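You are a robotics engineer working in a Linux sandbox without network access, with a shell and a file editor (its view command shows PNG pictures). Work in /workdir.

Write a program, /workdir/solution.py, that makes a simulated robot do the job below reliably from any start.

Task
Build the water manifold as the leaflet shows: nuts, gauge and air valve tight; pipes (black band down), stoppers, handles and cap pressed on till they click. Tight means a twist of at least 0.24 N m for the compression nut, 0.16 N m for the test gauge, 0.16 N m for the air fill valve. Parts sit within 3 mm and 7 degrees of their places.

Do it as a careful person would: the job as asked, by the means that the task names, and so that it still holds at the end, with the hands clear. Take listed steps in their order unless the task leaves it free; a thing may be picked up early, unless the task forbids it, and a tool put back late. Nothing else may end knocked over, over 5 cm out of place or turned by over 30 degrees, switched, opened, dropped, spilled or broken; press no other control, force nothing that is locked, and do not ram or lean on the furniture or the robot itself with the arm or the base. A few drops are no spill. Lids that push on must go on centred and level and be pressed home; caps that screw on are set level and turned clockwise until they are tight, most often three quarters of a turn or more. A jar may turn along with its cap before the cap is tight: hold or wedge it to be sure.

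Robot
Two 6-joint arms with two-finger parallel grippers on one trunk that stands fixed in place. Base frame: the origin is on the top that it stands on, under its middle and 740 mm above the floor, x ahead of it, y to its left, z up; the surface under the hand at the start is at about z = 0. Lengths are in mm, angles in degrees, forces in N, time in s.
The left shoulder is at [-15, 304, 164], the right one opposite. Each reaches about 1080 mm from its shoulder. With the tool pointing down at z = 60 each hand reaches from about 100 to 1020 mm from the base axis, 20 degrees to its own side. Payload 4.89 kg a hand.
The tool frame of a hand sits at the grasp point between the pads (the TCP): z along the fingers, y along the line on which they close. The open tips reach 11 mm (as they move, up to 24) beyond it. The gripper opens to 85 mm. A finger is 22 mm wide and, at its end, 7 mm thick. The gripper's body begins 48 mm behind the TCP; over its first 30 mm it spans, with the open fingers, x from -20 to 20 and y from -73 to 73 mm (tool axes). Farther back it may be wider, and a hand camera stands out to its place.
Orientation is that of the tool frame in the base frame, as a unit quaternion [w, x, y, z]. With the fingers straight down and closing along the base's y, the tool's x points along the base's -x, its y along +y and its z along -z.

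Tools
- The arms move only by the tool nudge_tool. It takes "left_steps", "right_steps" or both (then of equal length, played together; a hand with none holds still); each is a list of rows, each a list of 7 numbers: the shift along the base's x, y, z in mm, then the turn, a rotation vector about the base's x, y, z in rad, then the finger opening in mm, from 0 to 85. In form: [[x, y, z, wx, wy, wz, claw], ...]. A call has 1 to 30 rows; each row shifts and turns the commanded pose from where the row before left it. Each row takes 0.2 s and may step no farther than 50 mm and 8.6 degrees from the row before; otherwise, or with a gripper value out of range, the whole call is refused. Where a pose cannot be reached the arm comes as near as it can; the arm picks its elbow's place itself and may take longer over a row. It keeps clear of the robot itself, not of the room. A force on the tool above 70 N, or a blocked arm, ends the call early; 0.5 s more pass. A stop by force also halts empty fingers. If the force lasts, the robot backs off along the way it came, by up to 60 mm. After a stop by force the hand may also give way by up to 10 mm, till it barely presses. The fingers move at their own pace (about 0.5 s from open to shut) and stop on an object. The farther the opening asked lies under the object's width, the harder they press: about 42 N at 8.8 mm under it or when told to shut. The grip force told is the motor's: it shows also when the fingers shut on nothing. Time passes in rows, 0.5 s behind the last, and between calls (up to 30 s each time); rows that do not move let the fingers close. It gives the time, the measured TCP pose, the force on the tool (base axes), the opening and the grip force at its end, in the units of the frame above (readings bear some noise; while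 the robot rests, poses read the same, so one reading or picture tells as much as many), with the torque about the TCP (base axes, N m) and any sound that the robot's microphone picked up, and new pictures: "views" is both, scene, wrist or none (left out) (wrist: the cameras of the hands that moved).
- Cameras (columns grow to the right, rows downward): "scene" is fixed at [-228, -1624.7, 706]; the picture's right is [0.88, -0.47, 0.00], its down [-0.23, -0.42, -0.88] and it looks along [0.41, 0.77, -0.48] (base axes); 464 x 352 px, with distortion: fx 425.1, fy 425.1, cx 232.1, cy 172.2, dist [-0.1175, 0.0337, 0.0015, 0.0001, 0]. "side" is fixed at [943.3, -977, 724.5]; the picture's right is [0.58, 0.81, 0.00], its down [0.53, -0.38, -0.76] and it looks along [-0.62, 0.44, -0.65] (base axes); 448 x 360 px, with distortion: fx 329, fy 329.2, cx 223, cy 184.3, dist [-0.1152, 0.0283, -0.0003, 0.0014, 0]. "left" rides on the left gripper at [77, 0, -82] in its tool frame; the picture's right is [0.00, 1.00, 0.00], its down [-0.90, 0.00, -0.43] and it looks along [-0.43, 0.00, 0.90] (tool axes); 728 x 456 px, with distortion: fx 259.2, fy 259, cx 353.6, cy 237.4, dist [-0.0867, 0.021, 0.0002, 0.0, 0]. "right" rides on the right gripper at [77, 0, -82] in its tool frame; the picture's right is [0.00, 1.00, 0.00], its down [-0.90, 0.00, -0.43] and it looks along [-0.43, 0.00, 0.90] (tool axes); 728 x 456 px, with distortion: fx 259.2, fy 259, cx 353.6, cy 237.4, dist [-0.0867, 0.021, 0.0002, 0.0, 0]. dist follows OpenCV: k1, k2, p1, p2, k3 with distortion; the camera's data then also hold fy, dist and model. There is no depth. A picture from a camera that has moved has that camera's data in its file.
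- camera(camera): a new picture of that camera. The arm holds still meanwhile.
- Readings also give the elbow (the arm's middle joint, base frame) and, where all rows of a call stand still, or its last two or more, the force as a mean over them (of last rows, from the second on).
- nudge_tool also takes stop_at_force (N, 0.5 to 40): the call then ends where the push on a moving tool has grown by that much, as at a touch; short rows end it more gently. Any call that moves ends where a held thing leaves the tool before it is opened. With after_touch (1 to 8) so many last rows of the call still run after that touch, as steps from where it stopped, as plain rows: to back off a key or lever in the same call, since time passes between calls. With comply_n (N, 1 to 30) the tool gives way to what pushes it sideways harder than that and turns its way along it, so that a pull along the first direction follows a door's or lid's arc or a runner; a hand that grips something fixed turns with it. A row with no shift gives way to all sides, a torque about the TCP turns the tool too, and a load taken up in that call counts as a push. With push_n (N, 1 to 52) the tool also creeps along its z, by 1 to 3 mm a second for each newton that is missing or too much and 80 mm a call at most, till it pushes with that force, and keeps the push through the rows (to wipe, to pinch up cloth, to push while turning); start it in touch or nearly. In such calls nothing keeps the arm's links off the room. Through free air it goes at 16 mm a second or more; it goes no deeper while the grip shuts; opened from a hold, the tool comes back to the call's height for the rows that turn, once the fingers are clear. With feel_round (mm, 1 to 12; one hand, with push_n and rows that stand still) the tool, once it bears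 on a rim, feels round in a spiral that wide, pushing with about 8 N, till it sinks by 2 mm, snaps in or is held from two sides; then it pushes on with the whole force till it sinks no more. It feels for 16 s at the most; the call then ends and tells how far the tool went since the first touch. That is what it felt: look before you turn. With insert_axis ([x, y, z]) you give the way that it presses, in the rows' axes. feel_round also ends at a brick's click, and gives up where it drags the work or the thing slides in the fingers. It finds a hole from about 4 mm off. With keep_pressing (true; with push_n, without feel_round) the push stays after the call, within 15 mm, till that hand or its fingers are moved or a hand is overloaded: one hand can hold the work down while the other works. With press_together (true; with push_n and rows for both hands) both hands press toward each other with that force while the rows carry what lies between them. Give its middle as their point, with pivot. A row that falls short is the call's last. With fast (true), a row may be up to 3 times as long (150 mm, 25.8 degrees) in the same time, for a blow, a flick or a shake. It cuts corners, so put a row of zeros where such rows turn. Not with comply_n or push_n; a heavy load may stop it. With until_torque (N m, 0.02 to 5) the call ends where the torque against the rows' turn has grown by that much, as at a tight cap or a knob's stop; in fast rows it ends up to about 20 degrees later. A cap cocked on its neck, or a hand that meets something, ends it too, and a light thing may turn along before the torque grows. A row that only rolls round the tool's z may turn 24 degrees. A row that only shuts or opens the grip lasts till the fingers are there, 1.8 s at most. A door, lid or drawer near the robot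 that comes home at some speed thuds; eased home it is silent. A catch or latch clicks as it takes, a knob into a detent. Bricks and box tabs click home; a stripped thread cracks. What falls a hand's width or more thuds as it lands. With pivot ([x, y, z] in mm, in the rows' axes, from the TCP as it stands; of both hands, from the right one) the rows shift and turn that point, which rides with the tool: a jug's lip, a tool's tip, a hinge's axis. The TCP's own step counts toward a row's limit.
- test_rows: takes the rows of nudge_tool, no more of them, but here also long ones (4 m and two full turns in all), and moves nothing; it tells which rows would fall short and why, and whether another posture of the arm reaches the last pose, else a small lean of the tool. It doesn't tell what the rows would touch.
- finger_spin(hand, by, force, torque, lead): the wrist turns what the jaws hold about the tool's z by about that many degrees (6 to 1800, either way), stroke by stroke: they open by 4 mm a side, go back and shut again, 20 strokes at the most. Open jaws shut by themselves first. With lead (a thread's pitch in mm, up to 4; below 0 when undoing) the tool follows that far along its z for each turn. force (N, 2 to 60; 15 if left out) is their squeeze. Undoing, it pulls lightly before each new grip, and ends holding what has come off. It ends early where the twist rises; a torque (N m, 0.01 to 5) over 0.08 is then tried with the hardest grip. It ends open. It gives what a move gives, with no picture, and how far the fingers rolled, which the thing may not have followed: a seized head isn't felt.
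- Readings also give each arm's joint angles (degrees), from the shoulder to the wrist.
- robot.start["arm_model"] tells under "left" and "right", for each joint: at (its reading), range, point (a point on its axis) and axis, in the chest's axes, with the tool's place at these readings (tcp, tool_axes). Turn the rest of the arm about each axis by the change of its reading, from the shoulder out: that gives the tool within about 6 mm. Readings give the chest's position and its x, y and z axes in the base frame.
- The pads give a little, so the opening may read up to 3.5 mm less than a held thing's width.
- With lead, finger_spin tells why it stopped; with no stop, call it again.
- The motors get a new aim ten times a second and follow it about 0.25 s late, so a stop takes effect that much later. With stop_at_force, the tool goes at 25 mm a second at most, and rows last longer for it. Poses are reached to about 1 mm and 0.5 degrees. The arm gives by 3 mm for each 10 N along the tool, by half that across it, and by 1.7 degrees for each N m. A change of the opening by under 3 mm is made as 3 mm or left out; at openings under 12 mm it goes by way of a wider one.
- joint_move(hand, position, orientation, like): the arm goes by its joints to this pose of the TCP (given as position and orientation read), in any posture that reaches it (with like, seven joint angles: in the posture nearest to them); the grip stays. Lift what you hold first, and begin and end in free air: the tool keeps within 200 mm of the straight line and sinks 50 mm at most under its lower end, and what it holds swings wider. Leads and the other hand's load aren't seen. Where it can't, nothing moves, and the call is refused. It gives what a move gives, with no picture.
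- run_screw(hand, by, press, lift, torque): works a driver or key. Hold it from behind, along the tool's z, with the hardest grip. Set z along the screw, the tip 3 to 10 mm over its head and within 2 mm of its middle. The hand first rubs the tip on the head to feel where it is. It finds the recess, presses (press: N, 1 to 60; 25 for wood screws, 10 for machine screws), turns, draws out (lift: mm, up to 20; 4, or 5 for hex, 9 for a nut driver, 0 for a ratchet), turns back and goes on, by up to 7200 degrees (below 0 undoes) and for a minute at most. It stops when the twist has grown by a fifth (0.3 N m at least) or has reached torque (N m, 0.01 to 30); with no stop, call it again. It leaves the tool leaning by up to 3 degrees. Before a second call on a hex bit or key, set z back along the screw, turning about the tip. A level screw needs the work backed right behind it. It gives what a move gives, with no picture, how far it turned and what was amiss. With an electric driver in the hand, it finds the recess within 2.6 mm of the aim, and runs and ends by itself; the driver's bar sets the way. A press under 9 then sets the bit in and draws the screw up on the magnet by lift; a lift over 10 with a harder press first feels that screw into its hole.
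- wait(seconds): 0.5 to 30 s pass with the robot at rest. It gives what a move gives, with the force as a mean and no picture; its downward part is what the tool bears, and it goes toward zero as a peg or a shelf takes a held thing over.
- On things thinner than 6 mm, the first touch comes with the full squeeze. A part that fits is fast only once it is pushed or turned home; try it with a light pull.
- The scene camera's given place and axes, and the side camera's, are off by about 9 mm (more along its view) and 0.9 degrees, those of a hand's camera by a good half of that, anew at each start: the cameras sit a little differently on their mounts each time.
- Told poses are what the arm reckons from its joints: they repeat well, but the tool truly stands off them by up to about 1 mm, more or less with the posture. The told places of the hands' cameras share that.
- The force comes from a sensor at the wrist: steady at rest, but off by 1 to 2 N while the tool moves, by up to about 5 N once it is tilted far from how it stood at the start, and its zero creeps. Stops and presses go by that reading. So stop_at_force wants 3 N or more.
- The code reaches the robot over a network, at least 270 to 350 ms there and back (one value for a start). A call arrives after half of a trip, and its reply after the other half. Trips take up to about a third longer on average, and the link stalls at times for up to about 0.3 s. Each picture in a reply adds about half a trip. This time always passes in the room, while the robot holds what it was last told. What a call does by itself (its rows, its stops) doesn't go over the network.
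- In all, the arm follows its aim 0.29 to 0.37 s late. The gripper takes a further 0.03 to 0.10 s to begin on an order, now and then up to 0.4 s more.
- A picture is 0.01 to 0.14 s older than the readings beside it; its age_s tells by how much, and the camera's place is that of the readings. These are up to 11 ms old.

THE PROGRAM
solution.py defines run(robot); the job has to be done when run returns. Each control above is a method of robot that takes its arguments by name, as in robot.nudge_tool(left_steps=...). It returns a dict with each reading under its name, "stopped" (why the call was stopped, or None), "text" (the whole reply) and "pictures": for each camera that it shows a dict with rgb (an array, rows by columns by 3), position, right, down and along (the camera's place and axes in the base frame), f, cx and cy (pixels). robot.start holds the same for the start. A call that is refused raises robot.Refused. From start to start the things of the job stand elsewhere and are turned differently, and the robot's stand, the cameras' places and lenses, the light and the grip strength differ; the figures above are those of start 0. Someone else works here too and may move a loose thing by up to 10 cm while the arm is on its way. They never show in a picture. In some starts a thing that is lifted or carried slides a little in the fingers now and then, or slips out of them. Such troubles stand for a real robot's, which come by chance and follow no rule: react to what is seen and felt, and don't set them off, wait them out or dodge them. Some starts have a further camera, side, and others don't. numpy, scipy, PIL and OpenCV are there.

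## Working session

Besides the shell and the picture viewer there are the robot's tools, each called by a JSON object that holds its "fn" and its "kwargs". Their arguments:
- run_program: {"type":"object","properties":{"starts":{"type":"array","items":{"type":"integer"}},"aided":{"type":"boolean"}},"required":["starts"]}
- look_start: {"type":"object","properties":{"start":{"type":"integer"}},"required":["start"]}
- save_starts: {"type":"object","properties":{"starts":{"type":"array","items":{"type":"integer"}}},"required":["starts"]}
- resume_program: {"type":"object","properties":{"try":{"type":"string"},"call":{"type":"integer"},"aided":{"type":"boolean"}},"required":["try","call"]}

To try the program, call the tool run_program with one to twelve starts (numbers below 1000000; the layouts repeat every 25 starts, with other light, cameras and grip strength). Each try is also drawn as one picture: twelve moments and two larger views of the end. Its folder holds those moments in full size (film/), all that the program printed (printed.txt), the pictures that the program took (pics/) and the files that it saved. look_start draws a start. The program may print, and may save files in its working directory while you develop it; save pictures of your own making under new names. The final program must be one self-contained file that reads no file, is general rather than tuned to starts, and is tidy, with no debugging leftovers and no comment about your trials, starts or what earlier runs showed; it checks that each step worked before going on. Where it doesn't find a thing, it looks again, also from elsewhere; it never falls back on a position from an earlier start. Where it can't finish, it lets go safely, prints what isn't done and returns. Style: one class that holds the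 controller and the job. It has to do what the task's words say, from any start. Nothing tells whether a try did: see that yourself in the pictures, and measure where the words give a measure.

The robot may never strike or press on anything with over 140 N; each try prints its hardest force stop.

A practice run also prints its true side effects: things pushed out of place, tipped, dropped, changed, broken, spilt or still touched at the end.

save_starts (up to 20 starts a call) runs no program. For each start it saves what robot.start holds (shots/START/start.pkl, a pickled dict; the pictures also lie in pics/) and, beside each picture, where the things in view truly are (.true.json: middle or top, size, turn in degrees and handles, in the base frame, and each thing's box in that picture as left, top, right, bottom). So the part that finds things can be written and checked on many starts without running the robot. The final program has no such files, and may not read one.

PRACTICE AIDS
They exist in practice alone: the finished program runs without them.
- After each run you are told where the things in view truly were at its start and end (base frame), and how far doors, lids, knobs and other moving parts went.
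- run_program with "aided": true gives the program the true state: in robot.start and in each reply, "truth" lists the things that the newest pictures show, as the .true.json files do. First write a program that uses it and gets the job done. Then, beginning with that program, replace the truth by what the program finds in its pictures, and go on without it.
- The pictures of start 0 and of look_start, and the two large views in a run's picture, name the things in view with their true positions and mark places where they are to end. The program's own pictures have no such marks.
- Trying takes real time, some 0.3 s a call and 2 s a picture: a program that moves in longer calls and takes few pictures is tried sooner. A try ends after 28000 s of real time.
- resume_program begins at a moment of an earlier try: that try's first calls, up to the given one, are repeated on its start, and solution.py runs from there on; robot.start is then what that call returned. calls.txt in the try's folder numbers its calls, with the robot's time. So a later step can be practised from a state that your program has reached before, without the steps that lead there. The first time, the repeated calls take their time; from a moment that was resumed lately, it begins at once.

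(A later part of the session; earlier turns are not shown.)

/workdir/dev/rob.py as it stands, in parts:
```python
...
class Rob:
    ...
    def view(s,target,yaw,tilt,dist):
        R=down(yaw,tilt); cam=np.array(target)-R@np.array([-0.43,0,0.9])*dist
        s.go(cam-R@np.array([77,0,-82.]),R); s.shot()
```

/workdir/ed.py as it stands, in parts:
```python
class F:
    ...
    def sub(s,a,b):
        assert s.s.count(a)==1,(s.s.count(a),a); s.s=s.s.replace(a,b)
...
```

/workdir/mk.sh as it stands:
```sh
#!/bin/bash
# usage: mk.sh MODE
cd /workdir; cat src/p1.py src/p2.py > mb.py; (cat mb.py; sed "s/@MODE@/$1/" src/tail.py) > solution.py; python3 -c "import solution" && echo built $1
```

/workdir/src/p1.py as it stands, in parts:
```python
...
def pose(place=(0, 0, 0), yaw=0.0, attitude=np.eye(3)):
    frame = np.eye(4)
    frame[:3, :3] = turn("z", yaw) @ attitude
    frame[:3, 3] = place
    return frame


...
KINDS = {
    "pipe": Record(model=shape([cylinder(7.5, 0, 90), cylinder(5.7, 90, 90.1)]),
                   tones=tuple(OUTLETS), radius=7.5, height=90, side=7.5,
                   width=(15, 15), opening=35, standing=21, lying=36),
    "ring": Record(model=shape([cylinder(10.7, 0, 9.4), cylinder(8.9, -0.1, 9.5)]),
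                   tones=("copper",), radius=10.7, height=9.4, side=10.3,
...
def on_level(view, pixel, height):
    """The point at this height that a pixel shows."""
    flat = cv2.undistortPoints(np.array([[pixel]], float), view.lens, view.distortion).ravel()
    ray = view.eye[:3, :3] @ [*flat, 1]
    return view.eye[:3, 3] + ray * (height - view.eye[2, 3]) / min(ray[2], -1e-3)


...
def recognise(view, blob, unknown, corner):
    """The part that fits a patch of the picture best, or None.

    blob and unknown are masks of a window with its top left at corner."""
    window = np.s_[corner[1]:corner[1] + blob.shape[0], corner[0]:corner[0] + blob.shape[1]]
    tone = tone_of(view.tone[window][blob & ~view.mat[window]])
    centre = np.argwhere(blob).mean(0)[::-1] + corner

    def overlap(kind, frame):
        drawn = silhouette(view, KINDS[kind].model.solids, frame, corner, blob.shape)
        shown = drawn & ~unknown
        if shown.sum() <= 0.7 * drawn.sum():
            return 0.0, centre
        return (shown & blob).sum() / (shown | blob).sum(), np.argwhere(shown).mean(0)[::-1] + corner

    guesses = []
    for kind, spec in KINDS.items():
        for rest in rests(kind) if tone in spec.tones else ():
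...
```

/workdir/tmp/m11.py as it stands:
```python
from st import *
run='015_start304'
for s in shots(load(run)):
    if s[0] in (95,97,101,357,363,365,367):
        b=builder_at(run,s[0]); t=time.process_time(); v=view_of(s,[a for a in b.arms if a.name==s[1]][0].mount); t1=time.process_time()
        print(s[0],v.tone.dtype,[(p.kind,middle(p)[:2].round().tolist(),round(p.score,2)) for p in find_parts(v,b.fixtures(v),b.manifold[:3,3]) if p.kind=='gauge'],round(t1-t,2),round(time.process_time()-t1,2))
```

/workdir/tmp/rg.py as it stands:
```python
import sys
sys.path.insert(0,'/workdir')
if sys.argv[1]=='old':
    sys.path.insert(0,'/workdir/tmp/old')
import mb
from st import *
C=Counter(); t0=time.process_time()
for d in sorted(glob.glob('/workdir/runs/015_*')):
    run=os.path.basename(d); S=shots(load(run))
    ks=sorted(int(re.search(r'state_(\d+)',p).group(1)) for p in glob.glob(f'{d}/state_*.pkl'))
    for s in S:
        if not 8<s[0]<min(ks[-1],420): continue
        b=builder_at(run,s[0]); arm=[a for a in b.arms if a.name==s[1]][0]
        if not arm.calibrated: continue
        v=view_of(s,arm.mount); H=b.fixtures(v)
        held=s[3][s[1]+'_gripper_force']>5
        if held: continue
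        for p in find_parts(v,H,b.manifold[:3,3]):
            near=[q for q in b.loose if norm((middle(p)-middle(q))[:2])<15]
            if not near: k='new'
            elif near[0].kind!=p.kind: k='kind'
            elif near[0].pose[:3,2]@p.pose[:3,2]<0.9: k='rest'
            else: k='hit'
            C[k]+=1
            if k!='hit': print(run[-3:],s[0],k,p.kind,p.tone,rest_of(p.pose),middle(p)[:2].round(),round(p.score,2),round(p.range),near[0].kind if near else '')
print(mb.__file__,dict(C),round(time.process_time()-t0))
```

View /workdir/tmp/a.png

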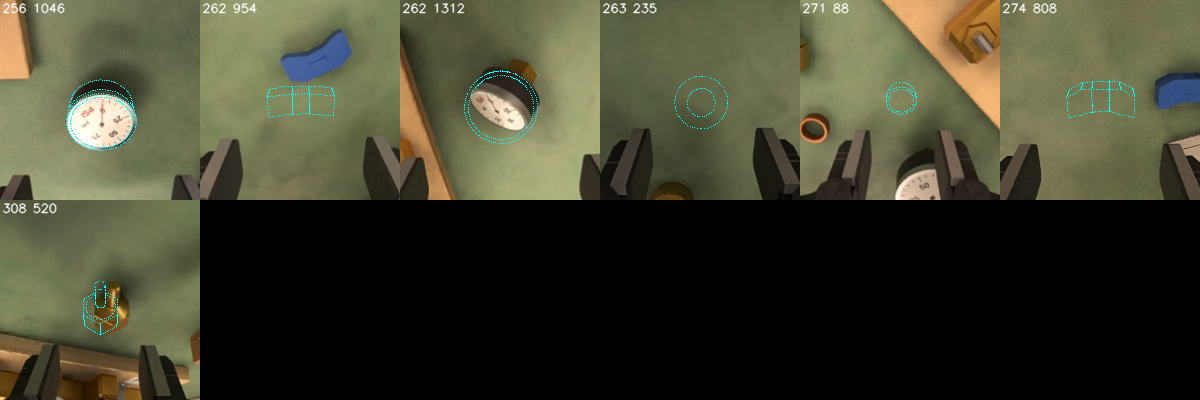

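```bash
cd /workdir; cat > /tmp/e.py <<'E'
from ed import F
with F('p1.py') as f:
    f.sub('''    blob and unknown are masks of a window with its top left at corner."""''','''    blob and unknown are masks of a window with its top left at corner. The gauge's rim mirrors
    the mat, so its dial may be a patch of its own."""''')
    f.sub('''        return (shown & blob).sum() / (shown | blob).sum(), np.argwhere(shown).mean(0)[::-1] + corner

    guesses = []
''','''        filled = blob | ~view.mat[window] if kind == "gauge" else blob
        return (shown & filled).sum() / (shown | blob).sum(), np.argwhere(shown).mean(0)[::-1] + corner

    under_dial = pose(on_level(view, centre, KINDS["gauge"].height) * [1, 1, 0])
    guesses = [(overlap("gauge", under_dial)[0] + 0.04, "gauge", under_dial)] if tone == "white" else []
''')
E
python3 /tmp/e.py; ./mk.sh full; cd tmp; OMP_NUM_THREADS=1 python3 m11.py; OMP_NUM_THREADS=1 python3 rg.py new > rg_new.txt 2>&1; grep -v " new " rg_new.txt; grep " new gauge" rg_new.txt; cat dA.out dB.out | cut -c1-220
```

```text
built full
95 float32 [('gauge', [304.0, -834.0], np.float64(1.15))] 0.06 0.52
97 float32 [('gauge', [304.0, -835.0], np.float64(1.25))] 0.06 0.7
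101 float32 [] 0.05 0.28
357 float32 [] 0.05 0.09
363 float32 [('gauge', [305.0, -835.0], np.float64(1.01))] 0.05 0.46
365 float32 [('gauge', [304.0, -834.0], np.float64(1.36))] 0.05 0.5
367 float32 [] 0.04 0.38
300 10 kind nut brass lying [ 421. -429.] 0.95 344 valve
304 15 rest ring copper lying [ 196. -623.] 1.25 340 ring
307 10 rest stopper black lying [156. 142.] 1.02 465 stopper
307 17 rest ring copper lying [ 186. -368.] 1.17 322 ring
307 347 rest stopper black lying [147. 147.] 1.17 235 stopper
307 361 rest stopper black lying [157. 146.] 1.12 204 stopper
307 363 rest stopper black lying [157. 145.] 1.13 199 stopper
307 365 rest stopper black lying [157. 146.] 1.11 199 stopper
307 367 rest stopper black lying [158. 145.] 1.16 247 stopper
313 290 rest stopper black lying [ 74. 106.] 1.03 393 stopper
323 145 rest stopper black lying [224. 165.] 1.06 387 stopper
323 243 rest stopper black lying [407. 297.] 0.98 396 stopper
/workdir/mb.py {'hit': 1393, 'kind': 1, 'new': 61, 'rest': 11} 154
300 332 new gauge white standing [ -70. -491.] 1.0 396 
0 clock 1194 cpu 384 staged 7 parks 0 pi25 pi23 pi24 ri23 ri24 ri25 nu193 nu143 nu129 st26 st42 st43 ha57 ha48! ha46 va165 ca29 ga126
1 clock 1159 cpu 36 staged 6 parks 0 pi24 pi23 pi23 ri24 ri24 ri25 nu193 nu129 nu133 st57 st44 st44 ha41 ha51 ha26 va150 ca20 ga129
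13 clock 1234 cpu 107 staged 8 parks 1 pi23 pi23 pi24 ri26 ri26 ri25 nu193 nu129 nu136 st24 st46 st48 ha43 haL106 haL61 vaL149 caL25 gaL127
14 clock 1154 cpu 42 staged 4 parks 1 pi24 pi23 pi24 ri24 ri23 ri25 nu192 nu130 nu132 st24 st24 st46 ha42 ha27 haL87 vaL152 caL21 gaL133
15 clock 1286 cpu 158 staged 9 parks 2 pi25 pi24 pi24 ri24 ri26 ri26 nu195 nu141 nu129 st24 st42 st42 ha63 haL115 ha78 va153 ca21 ga134
16 clock 1156 cpu 53 staged 7 parks 0 pi23 pi23 pi24 ri25 ri25 ri24 nu193 nu130 nu133 st24 st45 st43 ha47 ha62 ha42 va146 ca20 ga126
17 clock 1125 cpu 77 staged 3 parks 1 pi26 pi23 pi24 ri23 ri24 ri26 nu193 nu131 nu132 st24 st25 st0 FAIL(no blue stopper is to be found) ha24 ha54 haL108! vaL135 caL21 gaL129
18 clock 1152 cpu 41 staged 4 parks 0 pi24 pi23 pi24 ri25 ri25 ri24 nu196 nu130 nu177 st26 st27 st43 ha42 ha44 ha47 va126 ca22 ga127
```

```bash
cd /workdir/tmp; for i in $(seq 56); do pgrep -f dry.py >/dev/null || break; sleep 10; done; cat dA.out dB.out | cut -c1-220 | tail -n +3
```

```text
2 clock 1106 cpu 88 staged 4 parks 0 pi23 pi23 pi25 ri24 ri24 ri24 nu193 nu129 nu146 st24 st24 st24 ha43 ha49 ha60 va129 ca20 ga125
3 clock 1134 cpu 387 staged 4 parks 0 pi24 pi23 pi24 ri24 ri25 ri26 nu184 nu128 nu156 st26 st25 st24 ha30 ha46 ha69! va147 ca20 ga133
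4 clock 1237 cpu 128 staged 9 parks 0 pi24 pi23 pi24 ri25 ri25 ri25 nu193 nu141 nu129 st41 st49 st46 ha72 ha66 ha65 va136 ca22 ga130
5 clock 1194 cpu 31 staged 5 parks 0 pi24 pi23 pi24 ri26 ri26 ri24 nu196 nu133 nu147 st27 st26 st53 ha49 ha47 ha60 va145 ca20 ga146
13 clock 1234 cpu 107 staged 8 parks 1 pi23 pi23 pi24 ri26 ri26 ri25 nu193 nu129 nu136 st24 st46 st48 ha43 haL106 haL61 vaL149 caL25 gaL127
14 clock 1154 cpu 42 staged 4 parks 1 pi24 pi23 pi24 ri24 ri23 ri25 nu192 nu130 nu132 st24 st24 st46 ha42 ha27 haL87 vaL152 caL21 gaL133
15 clock 1286 cpu 158 staged 9 parks 2 pi25 pi24 pi24 ri24 ri26 ri26 nu195 nu141 nu129 st24 st42 st42 ha63 haL115 ha78 va153 ca21 ga134
16 clock 1156 cpu 53 staged 7 parks 0 pi23 pi23 pi24 ri25 ri25 ri24 nu193 nu130 nu133 st24 st45 st43 ha47 ha62 ha42 va146 ca20 ga126
17 clock 1125 cpu 77 staged 3 parks 1 pi26 pi23 pi24 ri23 ri24 ri26 nu193 nu131 nu132 st24 st25 st0 FAIL(no blue stopper is to be found) ha24 ha54 haL108! vaL135 caL21 gaL129
18 clock 1152 cpu 41 staged 4 parks 0 pi24 pi23 pi24 ri25 ri25 ri24 nu196 nu130 nu177 st26 st27 st43 ha42 ha44 ha47 va126 ca22 ga127
19 clock 1156 cpu 37 staged 6 parks 0 pi24 pi23 pi24 ri23 ri24 ri23 nu193 nu130 nu132 st25 st45 st46 ha49 ha45 ha47 va154 ca21 ga126
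20 clock 1157 cpu 89 staged 6 parks 0 pi25 pi23 pi25 ri23 ri24 ri25 nu193 nu131 nu136 st25 st46 st42 ha45 ha45 ha67 va133 ca22 ga127
21 clock 1242 cpu 142 staged 5 parks 1 pi24 pi23 pi23 ri24 ri25 ri27 nu195 nu133 nu129 st23 st44 st50 ha47! ha44 ha26 vaL252 caL25 gaL129
22 clock 1140 cpu 25 staged 3 parks 1 pi23 pi22 pi23 ri24 ri24 ri25 nu193 nu134 nu129 st23 st42 st44 haL67 haL46 haL24 vaL139 caL28 gaL129
23 clock 1099 cpu 28 staged 4 parks 0 pi24 pi23 pi24 ri25 ri26 ri25 nu193 nu128 nu134 st23 st24 st41 ha43 ha46! ha44 va131 ca21 ga126
24 clock 1167 cpu 39 staged 7 parks 0 pi24 pi23 pi24 ri23 ri23 ri24 nu194 nu130 nu130 st50 st43 st47 ha44 ha42 ha44 va151 ca23 ga126
```

```bash
cd /workdir/tmp; for i in $(seq 56); do pgrep -f dry.py >/dev/null || break; sleep 10; done; cat dA.out | cut -c1-220 | tail -n +7; cd ..; ./mk.sh full; awk 'length>120' mb.py; cp -r src tmp/src_016
```

```text
6 clock 1139 cpu 33 staged 5 parks 0 pi24 pi23 pi24 ri23 ri24 ri25 nu193 nu129 nu128 st51 st42 st47 ha48 ha26 ha28 va155 ca20 ga129
7 clock 1159 cpu 30 staged 4 parks 0 pi25 pi24 pi25 ri24 ri28 ri24 nu196 nu133 nu148 st24 st26 st49 ha46 ha50 ha26 va154 ca20 ga138
8 clock 1194 cpu 33 staged 4 parks 2 pi24 pi23 pi24 ri26 ri26 ri25 nu194 nu131 nu145 st24 st26 st43 ha46 haL94 ha41 va148 ca19 ga136
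9 clock 1098 cpu 26 staged 3 parks 0 pi25 pi24 pi24 ri24 ri24 ri25 nu192 nu131 nu130 st24 st24 st49 ha26 ha46 ha45 va134 ca23 ga127
10 clock 1128 cpu 31 staged 5 parks 0 pi23 pi23 pi24 ri24 ri24 ri25 nu193 nu127 nu136 st24 st24 st45 ha45 ha49 ha43 va148 ca20 ga130
11 clock 1156 cpu 39 staged 7 parks 0 pi24 pi23 pi24 ri23 ri24 ri25 nu194 nu130 nu138 st40 st40 st41 ha50 ha43 ha44 va147 ca20 ga125
12 clock 1147 cpu 104 staged 5 parks 0 pi23 pi23 pi24 ri23 ri24 ri27 nu196 nu131 nu138 st24 st44 st38 ha27 ha28 ha66 va160 ca20 ga130
built full
```

{"fn": "run_program", "kwargs": {"starts": [329,332,346,326,330,331,334,335,336,337,339,341]}}

```text
start 329: the program ran to its end; ended at 1657 s after 607 calls; force stops 0; side effects: none; picture: runs/016_start329/film.png
truly, at the start (base frame, mm): water manifold middle [304.0, -491.0, 42.0], turned -98.0 degrees; compression ring middle [428.0, -854.0, 5.0], turned 46.0 degrees; compression ring middle [192.0, -627.0, 5.0], turned 107.0 degrees; compression ring middle [169.0, -892.0, 5.0], turned 30.0 degrees; red pex pipe middle [273.0, -206.0, 53.0], turned -92.0 degrees; compression nut middle [149.0, -527.0, 11.0], turned -128.0 degrees; pipe stopper middle [467.0, -181.0, 11.0], turned 159.0 degrees; red valve handle middle [441.0, -774.0, 7.0], turned 108.0 degrees; white pex pipe middle [271.0, -256.0, 53.0], turned -92.0 degrees; compression nut middle [66.0, -739.0, 11.0], turned 135.0 degrees; pipe stopper middle [179.0, -366.0, 11.0], turned -64.0 degrees; white valve handle middle [246.0, -894.0, 7.0], turned 172.0 degrees; blue pex pipe middle [275.0, -156.0, 53.0], turned -92.0 degrees; compression nut middle [489.0, -706.0, 11.0], turned 101.0 degrees; pipe stopper middle [370.0, -102.0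, 11.0], turned -39.0 degrees; blue valve handle middle [112.0, -616.0, 7.0], turned -129.0 degrees
truly, at the end (base frame, mm): water manifold middle [306.0, -488.0, 42.0], turned -98.0 degrees; compression ring middle [327.0, -425.0, 72.0], turned 21.0 degrees; compression ring middle [310.0, -554.0, 72.0], turned 156.0 degrees; compression ring middle [318.0, -489.0, 72.0], turned 25.0 degrees; red pex pipe middle [327.0, -425.0, 113.0], turned -100.0 degrees; compression nut middle [309.0, -554.0, 70.0], turned -9.0 degrees; pipe stopper middle [318.0, -489.0, 158.0], turned 86.0 degrees; red valve handle middle [282.0, -419.0, 60.0], turned -98.0 degrees; white pex pipe middle [318.0, -489.0, 113.0], turned -100.0 degrees; compression nut middle [327.0, -425.0, 70.0], turned 70.0 degrees; pipe stopper middle [309.0, -554.0, 158.0], turned -117.0 degrees; white valve handle middle [273.0, -483.0, 60.0], turned -97.0 degrees; blue pex pipe middle [309.0, -554.0, 113.0], turned -115.0 degrees; compression nut middle [318.0, -489.0, 70.0], turned -170.0 degrees; pipe stopper middle [327.0, -425.0, 158.0], turned 101.0 degrees; blue valve handle middle [265.0, -548.0, 60.0], turned -98.0 degrees
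calls 607 clock 1656.6 mounted 18 loose 0

start 332: the program ran to its end; ended at 1443 s after 555 calls; force stops 0; side effects: none; picture: runs/016_start332/film.png
truly, at the start (base frame, mm): water manifold middle [192.0, -198.0, 42.0], turned -177.0 degrees; compression ring middle [267.0, -481.0, 5.0], turned 88.0 degrees; compression ring middle [184.0, -372.0, 5.0], turned 106.0 degrees; compression ring middle [218.0, -543.0, 5.0], turned -173.0 degrees; red pex pipe middle [399.0, 119.0, 53.0], turned -74.0 degrees; compression nut middle [241.0, -600.0, 11.0], turned -164.0 degrees; pipe stopper middle [208.0, 40.0, 11.0], turned -162.0 degrees; red valve handle middle [387.0, -477.0, 7.0], turned -150.0 degrees; white pex pipe middle [413.0, 71.0, 53.0], turned -74.0 degrees; compression nut middle [337.0, -396.0, 11.0], turned -47.0 degrees; pipe stopper middle [273.0, 54.0, 11.0], turned -155.0 degrees; white valve handle middle [246.0, -432.0, 7.0], turned -172.0 degrees; blue pex pipe middle [385.0, 167.0, 53.0], turned -74.0 degrees; compression nut middle [443.0, -303.0, 11.0], turned -46.0 degrees; pipe stopper middle [156.0, 146.0, 11.0], turned -11.0 degrees; blue valve handle middle [454.0, -166.0, 7.0], turned 34.0 degrees
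truly, at the end (base frame, mm): water manifold middle [199.0, -191.0, 42.0], turned -178.0 degrees; compression ring middle [199.0, -203.0, 72.0], turned 95.0 degrees; compression ring middle [134.0, -207.0, 72.0], turned -178.0 degrees; compression ring middle [264.0, -201.0, 72.0], turned -106.0 degrees; red pex pipe middle [264.0, -201.0, 113.0], turned -148.0 degrees; compression nut middle [134.0, -206.0, 70.0], turned -31.0 degrees; pipe stopper middle [199.0, -204.0, 158.0], turned 167.0 degrees; red valve handle middle [262.0, -156.0, 60.0], turned 2.0 degrees; white pex pipe middle [199.0, -204.0, 113.0], turned -82.0 degrees; compression nut middle [264.0, -201.0, 70.0], turned 160.0 degrees; pipe stopper middle [264.0, -201.0, 158.0], turned 107.0 degrees; white valve handle middle [197.0, -159.0, 60.0], turned 2.0 degrees; blue pex pipe middle [134.0, -206.0, 113.0], turned -160.0 degrees; compression nut middle [199.0, -204.0, 70.0], turned 150.0 degrees; pipe stopper middle [134.0, -206.0, 158.0], turned 147.0 degrees; blue valve handle middle [132.0, -161.0, 60.0], turned 3.0 degrees
calls 555 clock 1443.0 mounted 18 loose 0

start 346: the program ran to its end; ended at 1712 s after 636 calls; force stops 0; side effects: none; picture: runs/016_start346/film.png
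truly, at the start (base frame, mm): water manifold middle [253.0, -34.0, 42.0], turned -2.0 degrees; compression ring middle [452.0, -38.0, 5.0], turned -2.0 degrees; compression ring middle [310.0, -482.0, 5.0], turned 47.0 degrees; compression ring middle [319.0, -203.0, 5.0], turned 109.0 degrees; red pex pipe middle [322.0, 200.0, 53.0], turned -89.0 degrees; compression nut middle [192.0, -347.0, 11.0], turned -47.0 degrees; pipe stopper middle [198.0, 119.0, 11.0], turned -116.0 degrees; red valve handle middle [407.0, -511.0, 7.0], turned 101.0 degrees; white pex pipe middle [322.0, 150.0, 53.0], turned -89.0 degrees; compression nut middle [421.0, -452.0, 11.0], turned -92.0 degrees; pipe stopper middle [431.0, 166.0, 11.0], turned 47.0 degrees; white valve handle middle [455.0, -165.0, 7.0], turned -36.0 degrees; blue pex pipe middle [321.0, 250.0, 53.0], turned -89.0 degrees; compression nut middle [60.0, -131.0, 11.0], turned -97.0 degrees; pipe stopper middle [144.0, 197.0, 11.0], turned 23.0 degrees; blue valve handle middle [177.0, -218.0, 7.0], turned 44.0 degrees
truly, at the end (base frame, mm): water manifold middle [249.0, -35.0, 42.0], turned -2.0 degrees; compression ring middle [185.0, -20.0, 72.0], turned -14.0 degrees; compression ring middle [314.0, -25.0, 72.0], turned -157.0 degrees; compression ring middle [250.0, -23.0, 72.0], turned 177.0 degrees; red pex pipe middle [185.0, -20.0, 113.0], turned -76.0 degrees; compression nut middle [315.0, -25.0, 70.0], turned 34.0 degrees; pipe stopper middle [250.0, -22.0, 158.0], turned -94.0 degrees; red valve handle middle [183.0, -65.0, 60.0], turned -2.0 degrees; white pex pipe middle [250.0, -22.0, 113.0], turned -89.0 degrees; compression nut middle [185.0, -20.0, 70.0], turned -170.0 degrees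; pipe stopper middle [185.0, -20.0, 158.0], turned 143.0 degrees; white valve handle middle [248.0, -67.0, 60.0], turned 178.0 degrees; blue pex pipe middle [315.0, -25.0, 113.0], turned -142.0 degrees; compression nut middle [250.0, -22.0, 70.0], turned 49.0 degrees; pipe stopper middle [315.0, -25.0, 158.0], turned 91.0 degrees; blue valve handle middle [313.0, -70.0, 60.0], turned 178.0 degrees
calls 636 clock 1711.6 mounted 18 loose 0

start 326: the program ran to its end; ended at 1461 s after 562 calls; force stops 0; side effects: none; picture: runs/016_start326/film.png
truly, at the start (base frame, mm): water manifold middle [278.0, 10.0, 42.0], turned -90.0 degrees; compression ring middle [486.0, -316.0, 5.0], turned -98.0 degrees; compression ring middle [420.0, -244.0, 5.0], turned -83.0 degrees; compression ring middle [459.0, -243.0, 5.0], turned 112.0 degrees; red pex pipe middle [471.0, 221.0, 53.0], turned -83.0 degrees; compression nut middle [130.0, -91.0, 11.0], turned -138.0 degrees; pipe stopper middle [160.0, 71.0, 11.0], turned 48.0 degrees; red valve handle middle [436.0, 11.0, 7.0], turned -97.0 degrees; white pex pipe middle [477.0, 171.0, 53.0], turned -83.0 degrees; compression nut middle [86.0, -153.0, 11.0], turned 15.0 degrees; pipe stopper middle [136.0, 276.0, 11.0], turned 22.0 degrees; white valve handle middle [128.0, -12.0, 7.0], turned 59.0 degrees; blue pex pipe middle [466.0, 271.0, 53.0], turned -83.0 degrees; compression nut middle [227.0, -336.0, 11.0], turned -5.0 degrees; pipe stopper middle [454.0, 63.0, 11.0], turned 17.0 degrees; blue valve handle middle [423.0, -166.0, 7.0], turned 127.0 degrees
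truly, at the end (base frame, mm): water manifold middle [277.0, 11.0, 42.0], turned -90.0 degrees; compression ring middle [290.0, -54.0, 72.0], turned -90.0 degrees; compression ring middle [290.0, 11.0, 72.0], turned -47.0 degrees; compression ring middle [290.0, 76.0, 72.0], turned 112.0 degrees; red pex pipe middle [290.0, 76.0, 113.0], turned -109.0 degrees; compression nut middle [290.0, 11.0, 70.0], turned 10.0 degrees; pipe stopper middle [290.0, 11.0, 158.0], turned -93.0 degrees; red valve handle middle [245.0, 76.0, 60.0], turned 90.0 degrees; white pex pipe middle [290.0, 11.0, 113.0], turned -110.0 degrees; compression nut middle [290.0, 76.0, 70.0], turned -162.0 degrees; pipe stopper middle [290.0, -54.0, 158.0], turned 155.0 degrees; white valve handle middle [245.0, 11.0, 60.0], turned 90.0 degrees; blue pex pipe middle [290.0, -54.0, 113.0], turned -53.0 degrees; compression nut middle [290.0, -54.0, 70.0], turned -172.0 degrees; pipe stopper middle [290.0, 76.0, 158.0], turned -177.0 degrees; blue valve handle middle [245.0, -54.0, 60.0], turned 90.0 degrees
calls 562 clock 1460.8 mounted 18 loose 0

start 330: the program ran to its end; ended at 1486 s after 585 calls; force stops 0; side effects: none; picture: runs/016_start330/film.png
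truly, at the start (base frame, mm): water manifold middle [181.0, -186.0, 42.0], turned -171.0 degrees; compression ring middle [375.0, -666.0, 5.0], turned -130.0 degrees; compression ring middle [425.0, -547.0, 5.0], turned 95.0 degrees; compression ring middle [261.0, -456.0, 5.0], turned 35.0 degrees; red pex pipe middle [355.0, 8.0, 53.0], turned -80.0 degrees; compression nut middle [436.0, -310.0, 11.0], turned -40.0 degrees; pipe stopper middle [185.0, -11.0, 11.0], turned 38.0 degrees; red valve handle middle [235.0, -522.0, 7.0], turned -118.0 degrees; white pex pipe middle [364.0, -41.0, 53.0], turned -80.0 degrees; compression nut middle [178.0, -536.0, 11.0], turned 125.0 degrees; pipe stopper middle [452.0, -234.0, 11.0], turned 84.0 degrees; white valve handle middle [134.0, -331.0, 7.0], turned 14.0 degrees; blue pex pipe middle [347.0, 57.0, 53.0], turned -80.0 degrees; compression nut middle [332.0, -419.0, 11.0], turned 59.0 degrees; pipe stopper middle [414.0, 87.0, 11.0], turned 134.0 degrees; blue valve handle middle [372.0, -551.0, 7.0], turned -100.0 degrees
truly, at the end (base frame, mm): water manifold middle [182.0, -181.0, 42.0], turned -172.0 degrees; compression ring middle [184.0, -193.0, 72.0], turned 97.0 degrees; red pex pipe middle [249.0, -185.0, 113.0], turned -132.0 degrees; compression nut middle [249.0, -185.0, 70.0], turned 159.0 degrees; pipe stopper middle [120.0, -202.0, 158.0], turned 178.0 degrees; red valve handle middle [242.0, -140.0, 60.0], turned 8.0 degrees; white pex pipe middle [184.0, -193.0, 113.0], turned -88.0 degrees; compression nut middle [120.0, -202.0, 70.0], turned -91.0 degrees; pipe stopper middle [184.0, -193.0, 158.0], turned 101.0 degrees; white valve handle middle [178.0, -149.0, 60.0], turned 8.0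 degrees; blue pex pipe middle [120.0, -202.0, 113.0], turned -151.0 degrees; compression nut middle [184.0, -193.0, 70.0], turned -166.0 degrees; pipe stopper middle [249.0, -185.0, 158.0], turned 117.0 degrees; blue valve handle middle [114.0, -158.0, 60.0], turned 8.0 degrees; test gauge middle [50.0, -212.0, 77.0], turned 8.0 degrees; air fill valve middle [313.0, -176.0, 76.0], turned 107.0 degrees
calls 585 clock 1485.8 mounted 18 loose 0

start 331: the program ran to its end; ended at 1467 s after 567 calls; force stops 0; side effects: none; picture: runs/016_start331/film.png
truly, at the start (base frame, mm): water manifold middle [284.0, -6.0, 42.0], turned -89.0 degrees; compression ring middle [418.0, -285.0, 5.0], turned 32.0 degrees; compression ring middle [398.0, -28.0, 5.0], turned -180.0 degrees; compression ring middle [142.0, -303.0, 5.0], turned 16.0 degrees; red pex pipe middle [336.0, 259.0, 53.0], turned -89.0 degrees; compression nut middle [400.0, -152.0, 11.0], turned -23.0 degrees; pipe stopper middle [447.0, 170.0, 11.0], turned -122.0 degrees; red valve handle middle [356.0, -300.0, 7.0], turned 93.0 degrees; white pex pipe middle [336.0, 209.0, 53.0], turned -89.0 degrees; compression nut middle [474.0, -414.0, 11.0], turned 0.0 degrees; pipe stopper middle [217.0, 387.0, 11.0], turned 14.0 degrees; white valve handle middle [157.0, 54.0, 7.0], turned -93.0 degrees; blue pex pipe middle [335.0, 309.0, 53.0], turned -89.0 degrees; compression nut middle [94.0, 26.0, 11.0], turned 40.0 degrees; pipe stopper middle [453.0, 6.0, 11.0], turned 16.0 degrees; blue valve handle middle [301.0, -341.0, 7.0], turned -165.0 degrees
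truly, at the end (base frame, mm): water manifold middle [283.0, -5.0, 42.0], turned -89.0 degrees; compression ring middle [294.0, 61.0, 72.0], turned 30.0 degrees; compression ring middle [295.0, -4.0, 72.0], turned 177.0 degrees; compression ring middle [297.0, -70.0, 72.0], turned -31.0 degrees; red pex pipe middle [294.0, 60.0, 113.0], turned -132.0 degrees; compression nut middle [296.0, -5.0, 70.0], turned 137.0 degrees; pipe stopper middle [294.0, 60.0, 158.0], turned -164.0 degrees; red valve handle middle [249.0, 59.0, 60.0], turned 91.0 degrees; white pex pipe middle [296.0, -5.0, 113.0], turned -88.0 degrees; compression nut middle [294.0, 60.0, 70.0], turned 177.0 degrees; pipe stopper middle [297.0, -70.0, 158.0], turned 156.0 degrees; white valve handle middle [251.0, -6.0, 60.0], turned 91.0 degrees; blue pex pipe middle [297.0, -70.0, 113.0], turned -142.0 degrees; compression nut middle [297.0, -70.0, 70.0], turned 105.0 degrees; pipe stopper middle [296.0, -5.0, 158.0], turned 170.0 degrees; blue valve handle middle [252.0, -71.0, 60.0], turned 91.0 degrees
calls 567 clock 1467.1 mounted 18 loose 0

start 334: the program ran to its end; ended at 1471 s after 537 calls; force stops 0; side effects: none; picture: runs/016_start334/film.png
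truly, at the start (base frame, mm): water manifold middle [205.0, -94.0, 42.0], turned 110.0 degrees; compression ring middle [425.0, -366.0, 5.0], turned 142.0 degrees; compression ring middle [383.0, -479.0, 5.0], turned 65.0 degrees; compression ring middle [416.0, -313.0, 5.0], turned -66.0 degrees; red pex pipe middle [374.0, 215.0, 53.0], turned -90.0 degrees; compression nut middle [253.0, -309.0, 11.0], turned 80.0 degrees; pipe stopper middle [207.0, 299.0, 11.0], turned 32.0 degrees; red valve handle middle [274.0, -370.0, 7.0], turned -81.0 degrees; white pex pipe middle [374.0, 165.0, 53.0], turned -90.0 degrees; compression nut middle [199.0, -320.0, 11.0], turned -22.0 degrees; pipe stopper middle [426.0, 94.0, 11.0], turned -98.0 degrees; white valve handle middle [355.0, -7.0, 7.0], turned 114.0 degrees; blue pex pipe middle [374.0, 265.0, 53.0], turned -90.0 degrees; compression nut middle [376.0, -210.0, 11.0], turned 171.0 degrees; pipe stopper middle [383.0, -59.0, 11.0], turned -168.0 degrees; blue valve handle middle [69.0, -256.0, 7.0], turned 92.0 degrees
truly, at the end (base frame, mm): water manifold middle [203.0, -93.0, 42.0], turned 110.0 degrees; compression ring middle [213.0, -159.0, 72.0], turned 147.0 degrees; compression ring middle [169.0, -37.0, 72.0], turned 64.0 degrees; compression ring middle [191.0, -97.0, 72.0], turned -45.0 degrees; red pex pipe middle [214.0, -159.0, 113.0], turned -164.0 degrees; compression nut middle [214.0, -159.0, 70.0], turned -137.0 degrees; pipe stopper middle [169.0, -37.0, 158.0], turned -60.0 degrees; red valve handle middle [256.0, -143.0, 60.0], turned -69.0 degrees; white pex pipe middle [191.0, -98.0, 113.0], turned -82.0 degrees; compression nut middle [169.0, -37.0, 70.0], turned 136.0 degrees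; pipe stopper middle [191.0, -98.0, 158.0], turned -174.0 degrees; white valve handle middle [234.0, -82.0, 60.0], turned -70.0 degrees; blue pex pipe middle [169.0, -37.0, 113.0], turned -40.0 degrees; compression nut middle [191.0, -98.0, 70.0], turned -51.0 degrees; pipe stopper middle [214.0, -159.0, 158.0], turned 169.0 degrees; blue valve handle middle [211.0, -21.0, 60.0], turned -69.0 degrees
calls 537 clock 1470.4 mounted 18 loose 0

start 335: the program ran to its end; ended at 1415 s after 556 calls; force stops 0; side effects: none; picture: runs/016_start335/film.png
truly, at the start (base frame, mm): water manifold middle [285.0, -86.0, 42.0], turned -92.0 degrees; compression ring middle [497.0, -363.0, 5.0], turned -76.0 degrees; compression ring middle [194.0, -493.0, 5.0], turned -134.0 degrees; compression ring middle [448.0, -248.0, 5.0], turned 57.0 degrees; red pex pipe middle [449.0, 198.0, 53.0], turned -102.0 degrees; compression nut middle [72.0, -160.0, 11.0], turned 133.0 degrees; pipe stopper middle [240.0, 271.0, 11.0], turned 136.0 degrees; red valve handle middle [455.0, -364.0, 7.0], turned -96.0 degrees; white pex pipe middle [438.0, 149.0, 53.0], turned -102.0 degrees; compression nut middle [261.0, -461.0, 11.0], turned 144.0 degrees; pipe stopper middle [377.0, -146.0, 11.0], turned -79.0 degrees; white valve handle middle [395.0, -358.0, 7.0], turned -133.0 degrees; blue pex pipe middle [459.0, 247.0, 53.0], turned -102.0 degrees; compression nut middle [399.0, -245.0, 11.0], turned 79.0 degrees; pipe stopper middle [275.0, 220.0, 11.0], turned -117.0 degrees; blue valve handle middle [165.0, -74.0, 7.0], turned -20.0 degrees
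truly, at the end (base frame, mm): water manifold middle [284.0, -85.0, 42.0], turned -92.0 degrees; compression ring middle [299.0, -20.0, 72.0], turned -61.0 degrees; compression ring middle [295.0, -151.0, 72.0], turned -136.0 degrees; compression ring middle [297.0, -85.0, 72.0], turned 86.0 degrees; red pex pipe middle [299.0, -20.0, 113.0], turned -153.0 degrees; compression nut middle [299.0, -20.0, 70.0], turned -93.0 degrees; pipe stopper middle [297.0, -85.0, 158.0], turned -168.0 degrees; red valve handle middle [254.0, -19.0, 60.0], turned 88.0 degrees; white pex pipe middle [297.0, -85.0, 113.0], turned -93.0 degrees; compression nut middle [297.0, -85.0, 70.0], turned -21.0 degrees; pipe stopper middle [295.0, -150.0, 158.0], turned 152.0 degrees; white valve handle middle [252.0, -84.0, 60.0], turned 88.0 degrees; blue pex pipe middle [295.0, -150.0, 113.0], turned -168.0 degrees; compression nut middle [295.0, -150.0, 70.0], turned -107.0 degrees; pipe stopper middle [299.0, -20.0, 158.0], turned 163.0 degrees; blue valve handle middle [250.0, -149.0, 60.0], turned 87.0 degrees
calls 556 clock 1414.4 mounted 18 loose 0

start 336: the program ran to its end; ended at 1582 s after 598 calls; force stops 0; side effects: none; picture: runs/016_start336/film.png
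truly, at the start (base frame, mm): water manifold middle [276.0, -88.0, 42.0], turned -95.0 degrees; compression ring middle [553.0, -382.0, 5.0], turned -97.0 degrees; compression ring middle [159.0, -134.0, 5.0], turned -129.0 degrees; compression ring middle [464.0, -176.0, 5.0], turned 152.0 degrees; red pex pipe middle [380.0, 190.0, 53.0], turned -90.0 degrees; compression nut middle [425.0, -5.0, 11.0], turned -7.0 degrees; pipe stopper middle [276.0, 254.0, 11.0], turned 178.0 degrees; red valve handle middle [500.0, -450.0, 7.0], turned 63.0 degrees; white pex pipe middle [380.0, 140.0, 53.0], turned -90.0 degrees; compression nut middle [240.0, -424.0, 11.0], turned -164.0 degrees; pipe stopper middle [440.0, 253.0, 11.0], turned -97.0 degrees; white valve handle middle [467.0, -112.0, 7.0], turned -96.0 degrees; blue pex pipe middle [380.0, 240.0, 53.0], turned -90.0 degrees; compression nut middle [256.0, -366.0, 11.0], turned -25.0 degrees; pipe stopper middle [169.0, 275.0, 11.0], turned -114.0 degrees; blue valve handle middle [334.0, -333.0, 7.0], turned 80.0 degrees
truly, at the end (base frame, mm): water manifold middle [268.0, -88.0, 42.0], turned -95.0 degrees; compression ring middle [274.0, -154.0, 72.0], turned -71.0 degrees; compression ring middle [281.0, -90.0, 72.0], turned -171.0 degrees; red pex pipe middle [286.0, -25.0, 113.0], turned -121.0 degrees; compression nut middle [280.0, -89.0, 70.0], turned 146.0 degrees; pipe stopper middle [286.0, -25.0, 158.0], turned 178.0 degrees; red valve handle middle [242.0, -21.0, 60.0], turned 85.0 degrees; white pex pipe middle [280.0, -89.0, 113.0], turned -94.0 degrees; compression nut middle [274.0, -154.0, 70.0], turned 12.0 degrees; pipe stopper middle [280.0, -89.0, 158.0], turned -160.0 degrees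; white valve handle middle [236.0, -85.0, 60.0], turned 85.0 degrees; blue pex pipe middle [274.0, -154.0, 113.0], turned -171.0 degrees; compression nut middle [286.0, -25.0, 70.0], turned 143.0 degrees; pipe stopper middle [274.0, -154.0, 158.0], turned -177.0 degrees; blue valve handle middle [230.0, -150.0, 60.0], turned 84.0 degrees; test gauge middle [268.0, -224.0, 77.0], turned -137.0 degrees
calls 598 clock 1581.5 mounted 18 loose 0

start 337: the program ran to its end; ended at 1743 s after 660 calls; force stops 0; side effects: none; picture: runs/016_start337/film.png
truly, at the start (base frame, mm): water manifold middle [228.0, -140.0, 42.0], turned -90.0 degrees; compression ring middle [409.0, -341.0, 5.0], turned 126.0 degrees; compression ring middle [366.0, -256.0, 5.0], turned 9.0 degrees; compression ring middle [249.0, -479.0, 5.0], turned -70.0 degrees; red pex pipe middle [338.0, 190.0, 53.0], turned -78.0 degrees; compression nut middle [190.0, -470.0, 11.0], turned -67.0 degrees; pipe stopper middle [408.0, 95.0, 11.0], turned -171.0 degrees; red valve handle middle [422.0, -225.0, 7.0], turned -169.0 degrees; white pex pipe middle [348.0, 141.0, 53.0], turned -78.0 degrees; compression nut middle [285.0, -380.0, 11.0], turned -106.0 degrees; pipe stopper middle [315.0, 30.0, 11.0], turned -15.0 degrees; white valve handle middle [165.0, -373.0, 7.0], turned 86.0 degrees; blue pex pipe middle [327.0, 239.0, 53.0], turned -78.0 degrees; compression nut middle [324.0, -552.0, 11.0], turned 23.0 degrees; pipe stopper middle [342.0, -78.0, 11.0], turned -127.0 degrees; blue valve handle middle [484.0, -422.0, 7.0], turned 108.0 degrees
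truly, at the end (base frame, mm): water manifold middle [225.0, -148.0, 42.0], turned -89.0 degrees; compression ring middle [237.0, -148.0, 72.0], turned 133.0 degrees; compression ring middle [236.0, -83.0, 72.0], turned -2.0 degrees; compression ring middle [238.0, -213.0, 72.0], turned 10.0 degrees; red pex pipe middle [236.0, -83.0, 113.0], turned -44.0 degrees; compression nut middle [238.0, -213.0, 70.0], turned 27.0 degrees; pipe stopper middle [237.0, -148.0, 158.0], turned 118.0 degrees; red valve handle middle [191.0, -83.0, 60.0], turned 91.0 degrees; white pex pipe middle [237.0, -148.0, 113.0], turned -64.0 degrees; compression nut middle [236.0, -83.0, 70.0], turned 23.0 degrees; pipe stopper middle [236.0, -83.0, 158.0], turned 80.0 degrees; white valve handle middle [192.0, -148.0, 60.0], turned 91.0 degrees; blue pex pipe middle [238.0, -213.0, 113.0], turned -62.0 degrees; compression nut middle [237.0, -148.0, 70.0], turned -67.0 degrees; pipe stopper middle [238.0, -213.0, 158.0], turned 121.0 degrees; blue valve handle middle [193.0, -213.0, 60.0], turned -90.0 degrees
calls 660 clock 1742.4 mounted 18 loose 0

start 339: the program ran to its end; ended at 1437 s after 540 calls; force stops 0; side effects: none; picture: runs/016_start339/film.png
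truly, at the start (base frame, mm): water manifold middle [321.0, -81.0, 42.0], turned -87.0 degrees; compression ring middle [425.0, -359.0, 5.0], turned 81.0 degrees; compression ring middle [159.0, -235.0, 5.0], turned -131.0 degrees; compression ring middle [136.0, -290.0, 5.0], turned 168.0 degrees; red pex pipe middle [389.0, 211.0, 53.0], turned -97.0 degrees; compression nut middle [470.0, -470.0, 11.0], turned -179.0 degrees; pipe stopper middle [262.0, 226.0, 11.0], turned -35.0 degrees; red valve handle middle [363.0, -363.0, 7.0], turned 22.0 degrees; white pex pipe middle [383.0, 161.0, 53.0], turned -97.0 degrees; compression nut middle [436.0, -187.0, 11.0], turned -117.0 degrees; pipe stopper middle [418.0, 18.0, 11.0], turned -90.0 degrees; white valve handle middle [274.0, -505.0, 7.0], turned 5.0 degrees; blue pex pipe middle [396.0, 260.0, 53.0], turned -97.0 degrees; compression nut middle [281.0, -414.0, 11.0], turned -84.0 degrees; pipe stopper middle [397.0, 323.0, 11.0], turned 172.0 degrees; blue valve handle middle [453.0, -265.0, 7.0], turned -38.0 degrees
truly, at the end (base frame, mm): water manifold middle [319.0, -78.0, 42.0], turned -87.0 degrees; compression ring middle [332.0, -78.0, 72.0], turned 112.0 degrees; red pex pipe middle [329.0, -13.0, 113.0], turned -139.0 degrees; compression nut middle [329.0, -13.0, 70.0], turned 33.0 degrees; pipe stopper middle [329.0, -13.0, 158.0], turned 173.0 degrees; red valve handle middle [284.0, -15.0, 60.0], turned 92.0 degrees; white pex pipe middle [332.0, -78.0, 113.0], turned -110.0 degrees; compression nut middle [332.0, -78.0, 70.0], turned 38.0 degrees; pipe stopper middle [332.0, -78.0, 158.0], turned -100.0 degrees; white valve handle middle [287.0, -80.0, 60.0], turned 92.0 degrees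; blue pex pipe middle [335.0, -143.0, 113.0], turned -169.0 degrees; compression nut middle [335.0, -143.0, 70.0], turned 80.0 degrees; pipe stopper middle [335.0, -143.0, 158.0], turned 179.0 degrees; blue valve handle middle [290.0, -145.0, 60.0], turned 93.0 degrees; test gauge middle [338.0, -213.0, 77.0], turned 142.0 degrees; air fill valve middle [326.0, 52.0, 76.0], turned 166.0 degrees
calls 540 clock 1437.1 mounted 18 loose 0

start 341: the program ran to its end; ended at 1442 s after 558 calls; force stops 0; side effects: none; picture: runs/016_start341/film.png
truly, at the start (base frame, mm): water manifold middle [237.0, -1.0, 42.0], turned -66.0 degrees; compression ring middle [176.0, -222.0, 5.0], turned -98.0 degrees; compression ring middle [224.0, -286.0, 5.0], turned 105.0 degrees; compression ring middle [284.0, -267.0, 5.0], turned 123.0 degrees; red pex pipe middle [363.0, 329.0, 53.0], turned -102.0 degrees; compression nut middle [170.0, -305.0, 11.0], turned -130.0 degrees; pipe stopper middle [465.0, 325.0, 11.0], turned -53.0 degrees; red valve handle middle [423.0, 42.0, 7.0], turned -40.0 degrees; white pex pipe middle [352.0, 280.0, 53.0], turned -102.0 degrees; compression nut middle [223.0, -412.0, 11.0], turned 26.0 degrees; pipe stopper middle [417.0, 376.0, 10.0], turned -90.0 degrees; white valve handle middle [365.0, -279.0, 7.0], turned -28.0 degrees; blue pex pipe middle [374.0, 377.0, 53.0], turned -102.0 degrees; compression nut middle [502.0, -291.0, 11.0], turned -91.0 degrees; pipe stopper middle [153.0, 206.0, 11.0], turned -30.0 degrees; blue valve handle middle [415.0, -15.0, 7.0], turned 36.0 degrees
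truly, at the end (base frame, mm): water manifold middle [234.0, -3.0, 42.0], turned -66.0 degrees; compression ring middle [218.0, 61.0, 72.0], turned -20.0 degrees; compression ring middle [273.0, -57.0, 72.0], turned 165.0 degrees; compression ring middle [245.0, 3.0, 72.0], turned 159.0 degrees; red pex pipe middle [218.0, 61.0, 113.0], turned -140.0 degrees; compression nut middle [218.0, 61.0, 70.0], turned 95.0 degrees; pipe stopper middle [218.0, 61.0, 158.0], turned -153.0 degrees; red valve handle middle [177.0, 43.0, 60.0], turned -66.0 degrees; white pex pipe middle [245.0, 2.0, 113.0], turned -68.0 degrees; compression nut middle [272.0, -57.0, 70.0], turned 133.0 degrees; pipe stopper middle [245.0, 2.0, 158.0], turned -15.0 degrees; white valve handle middle [204.0, -16.0, 60.0], turned 114.0 degrees; blue pex pipe middle [272.0, -57.0, 113.0], turned -178.0 degrees; compression nut middle [245.0, 2.0, 70.0], turned 48.0 degrees; pipe stopper middle [272.0, -57.0, 158.0], turned -85.0 degrees; blue valve handle middle [231.0, -76.0, 60.0], turned 114.0 degrees
calls 558 clock 1441.7 mounted 18 loose 0
```

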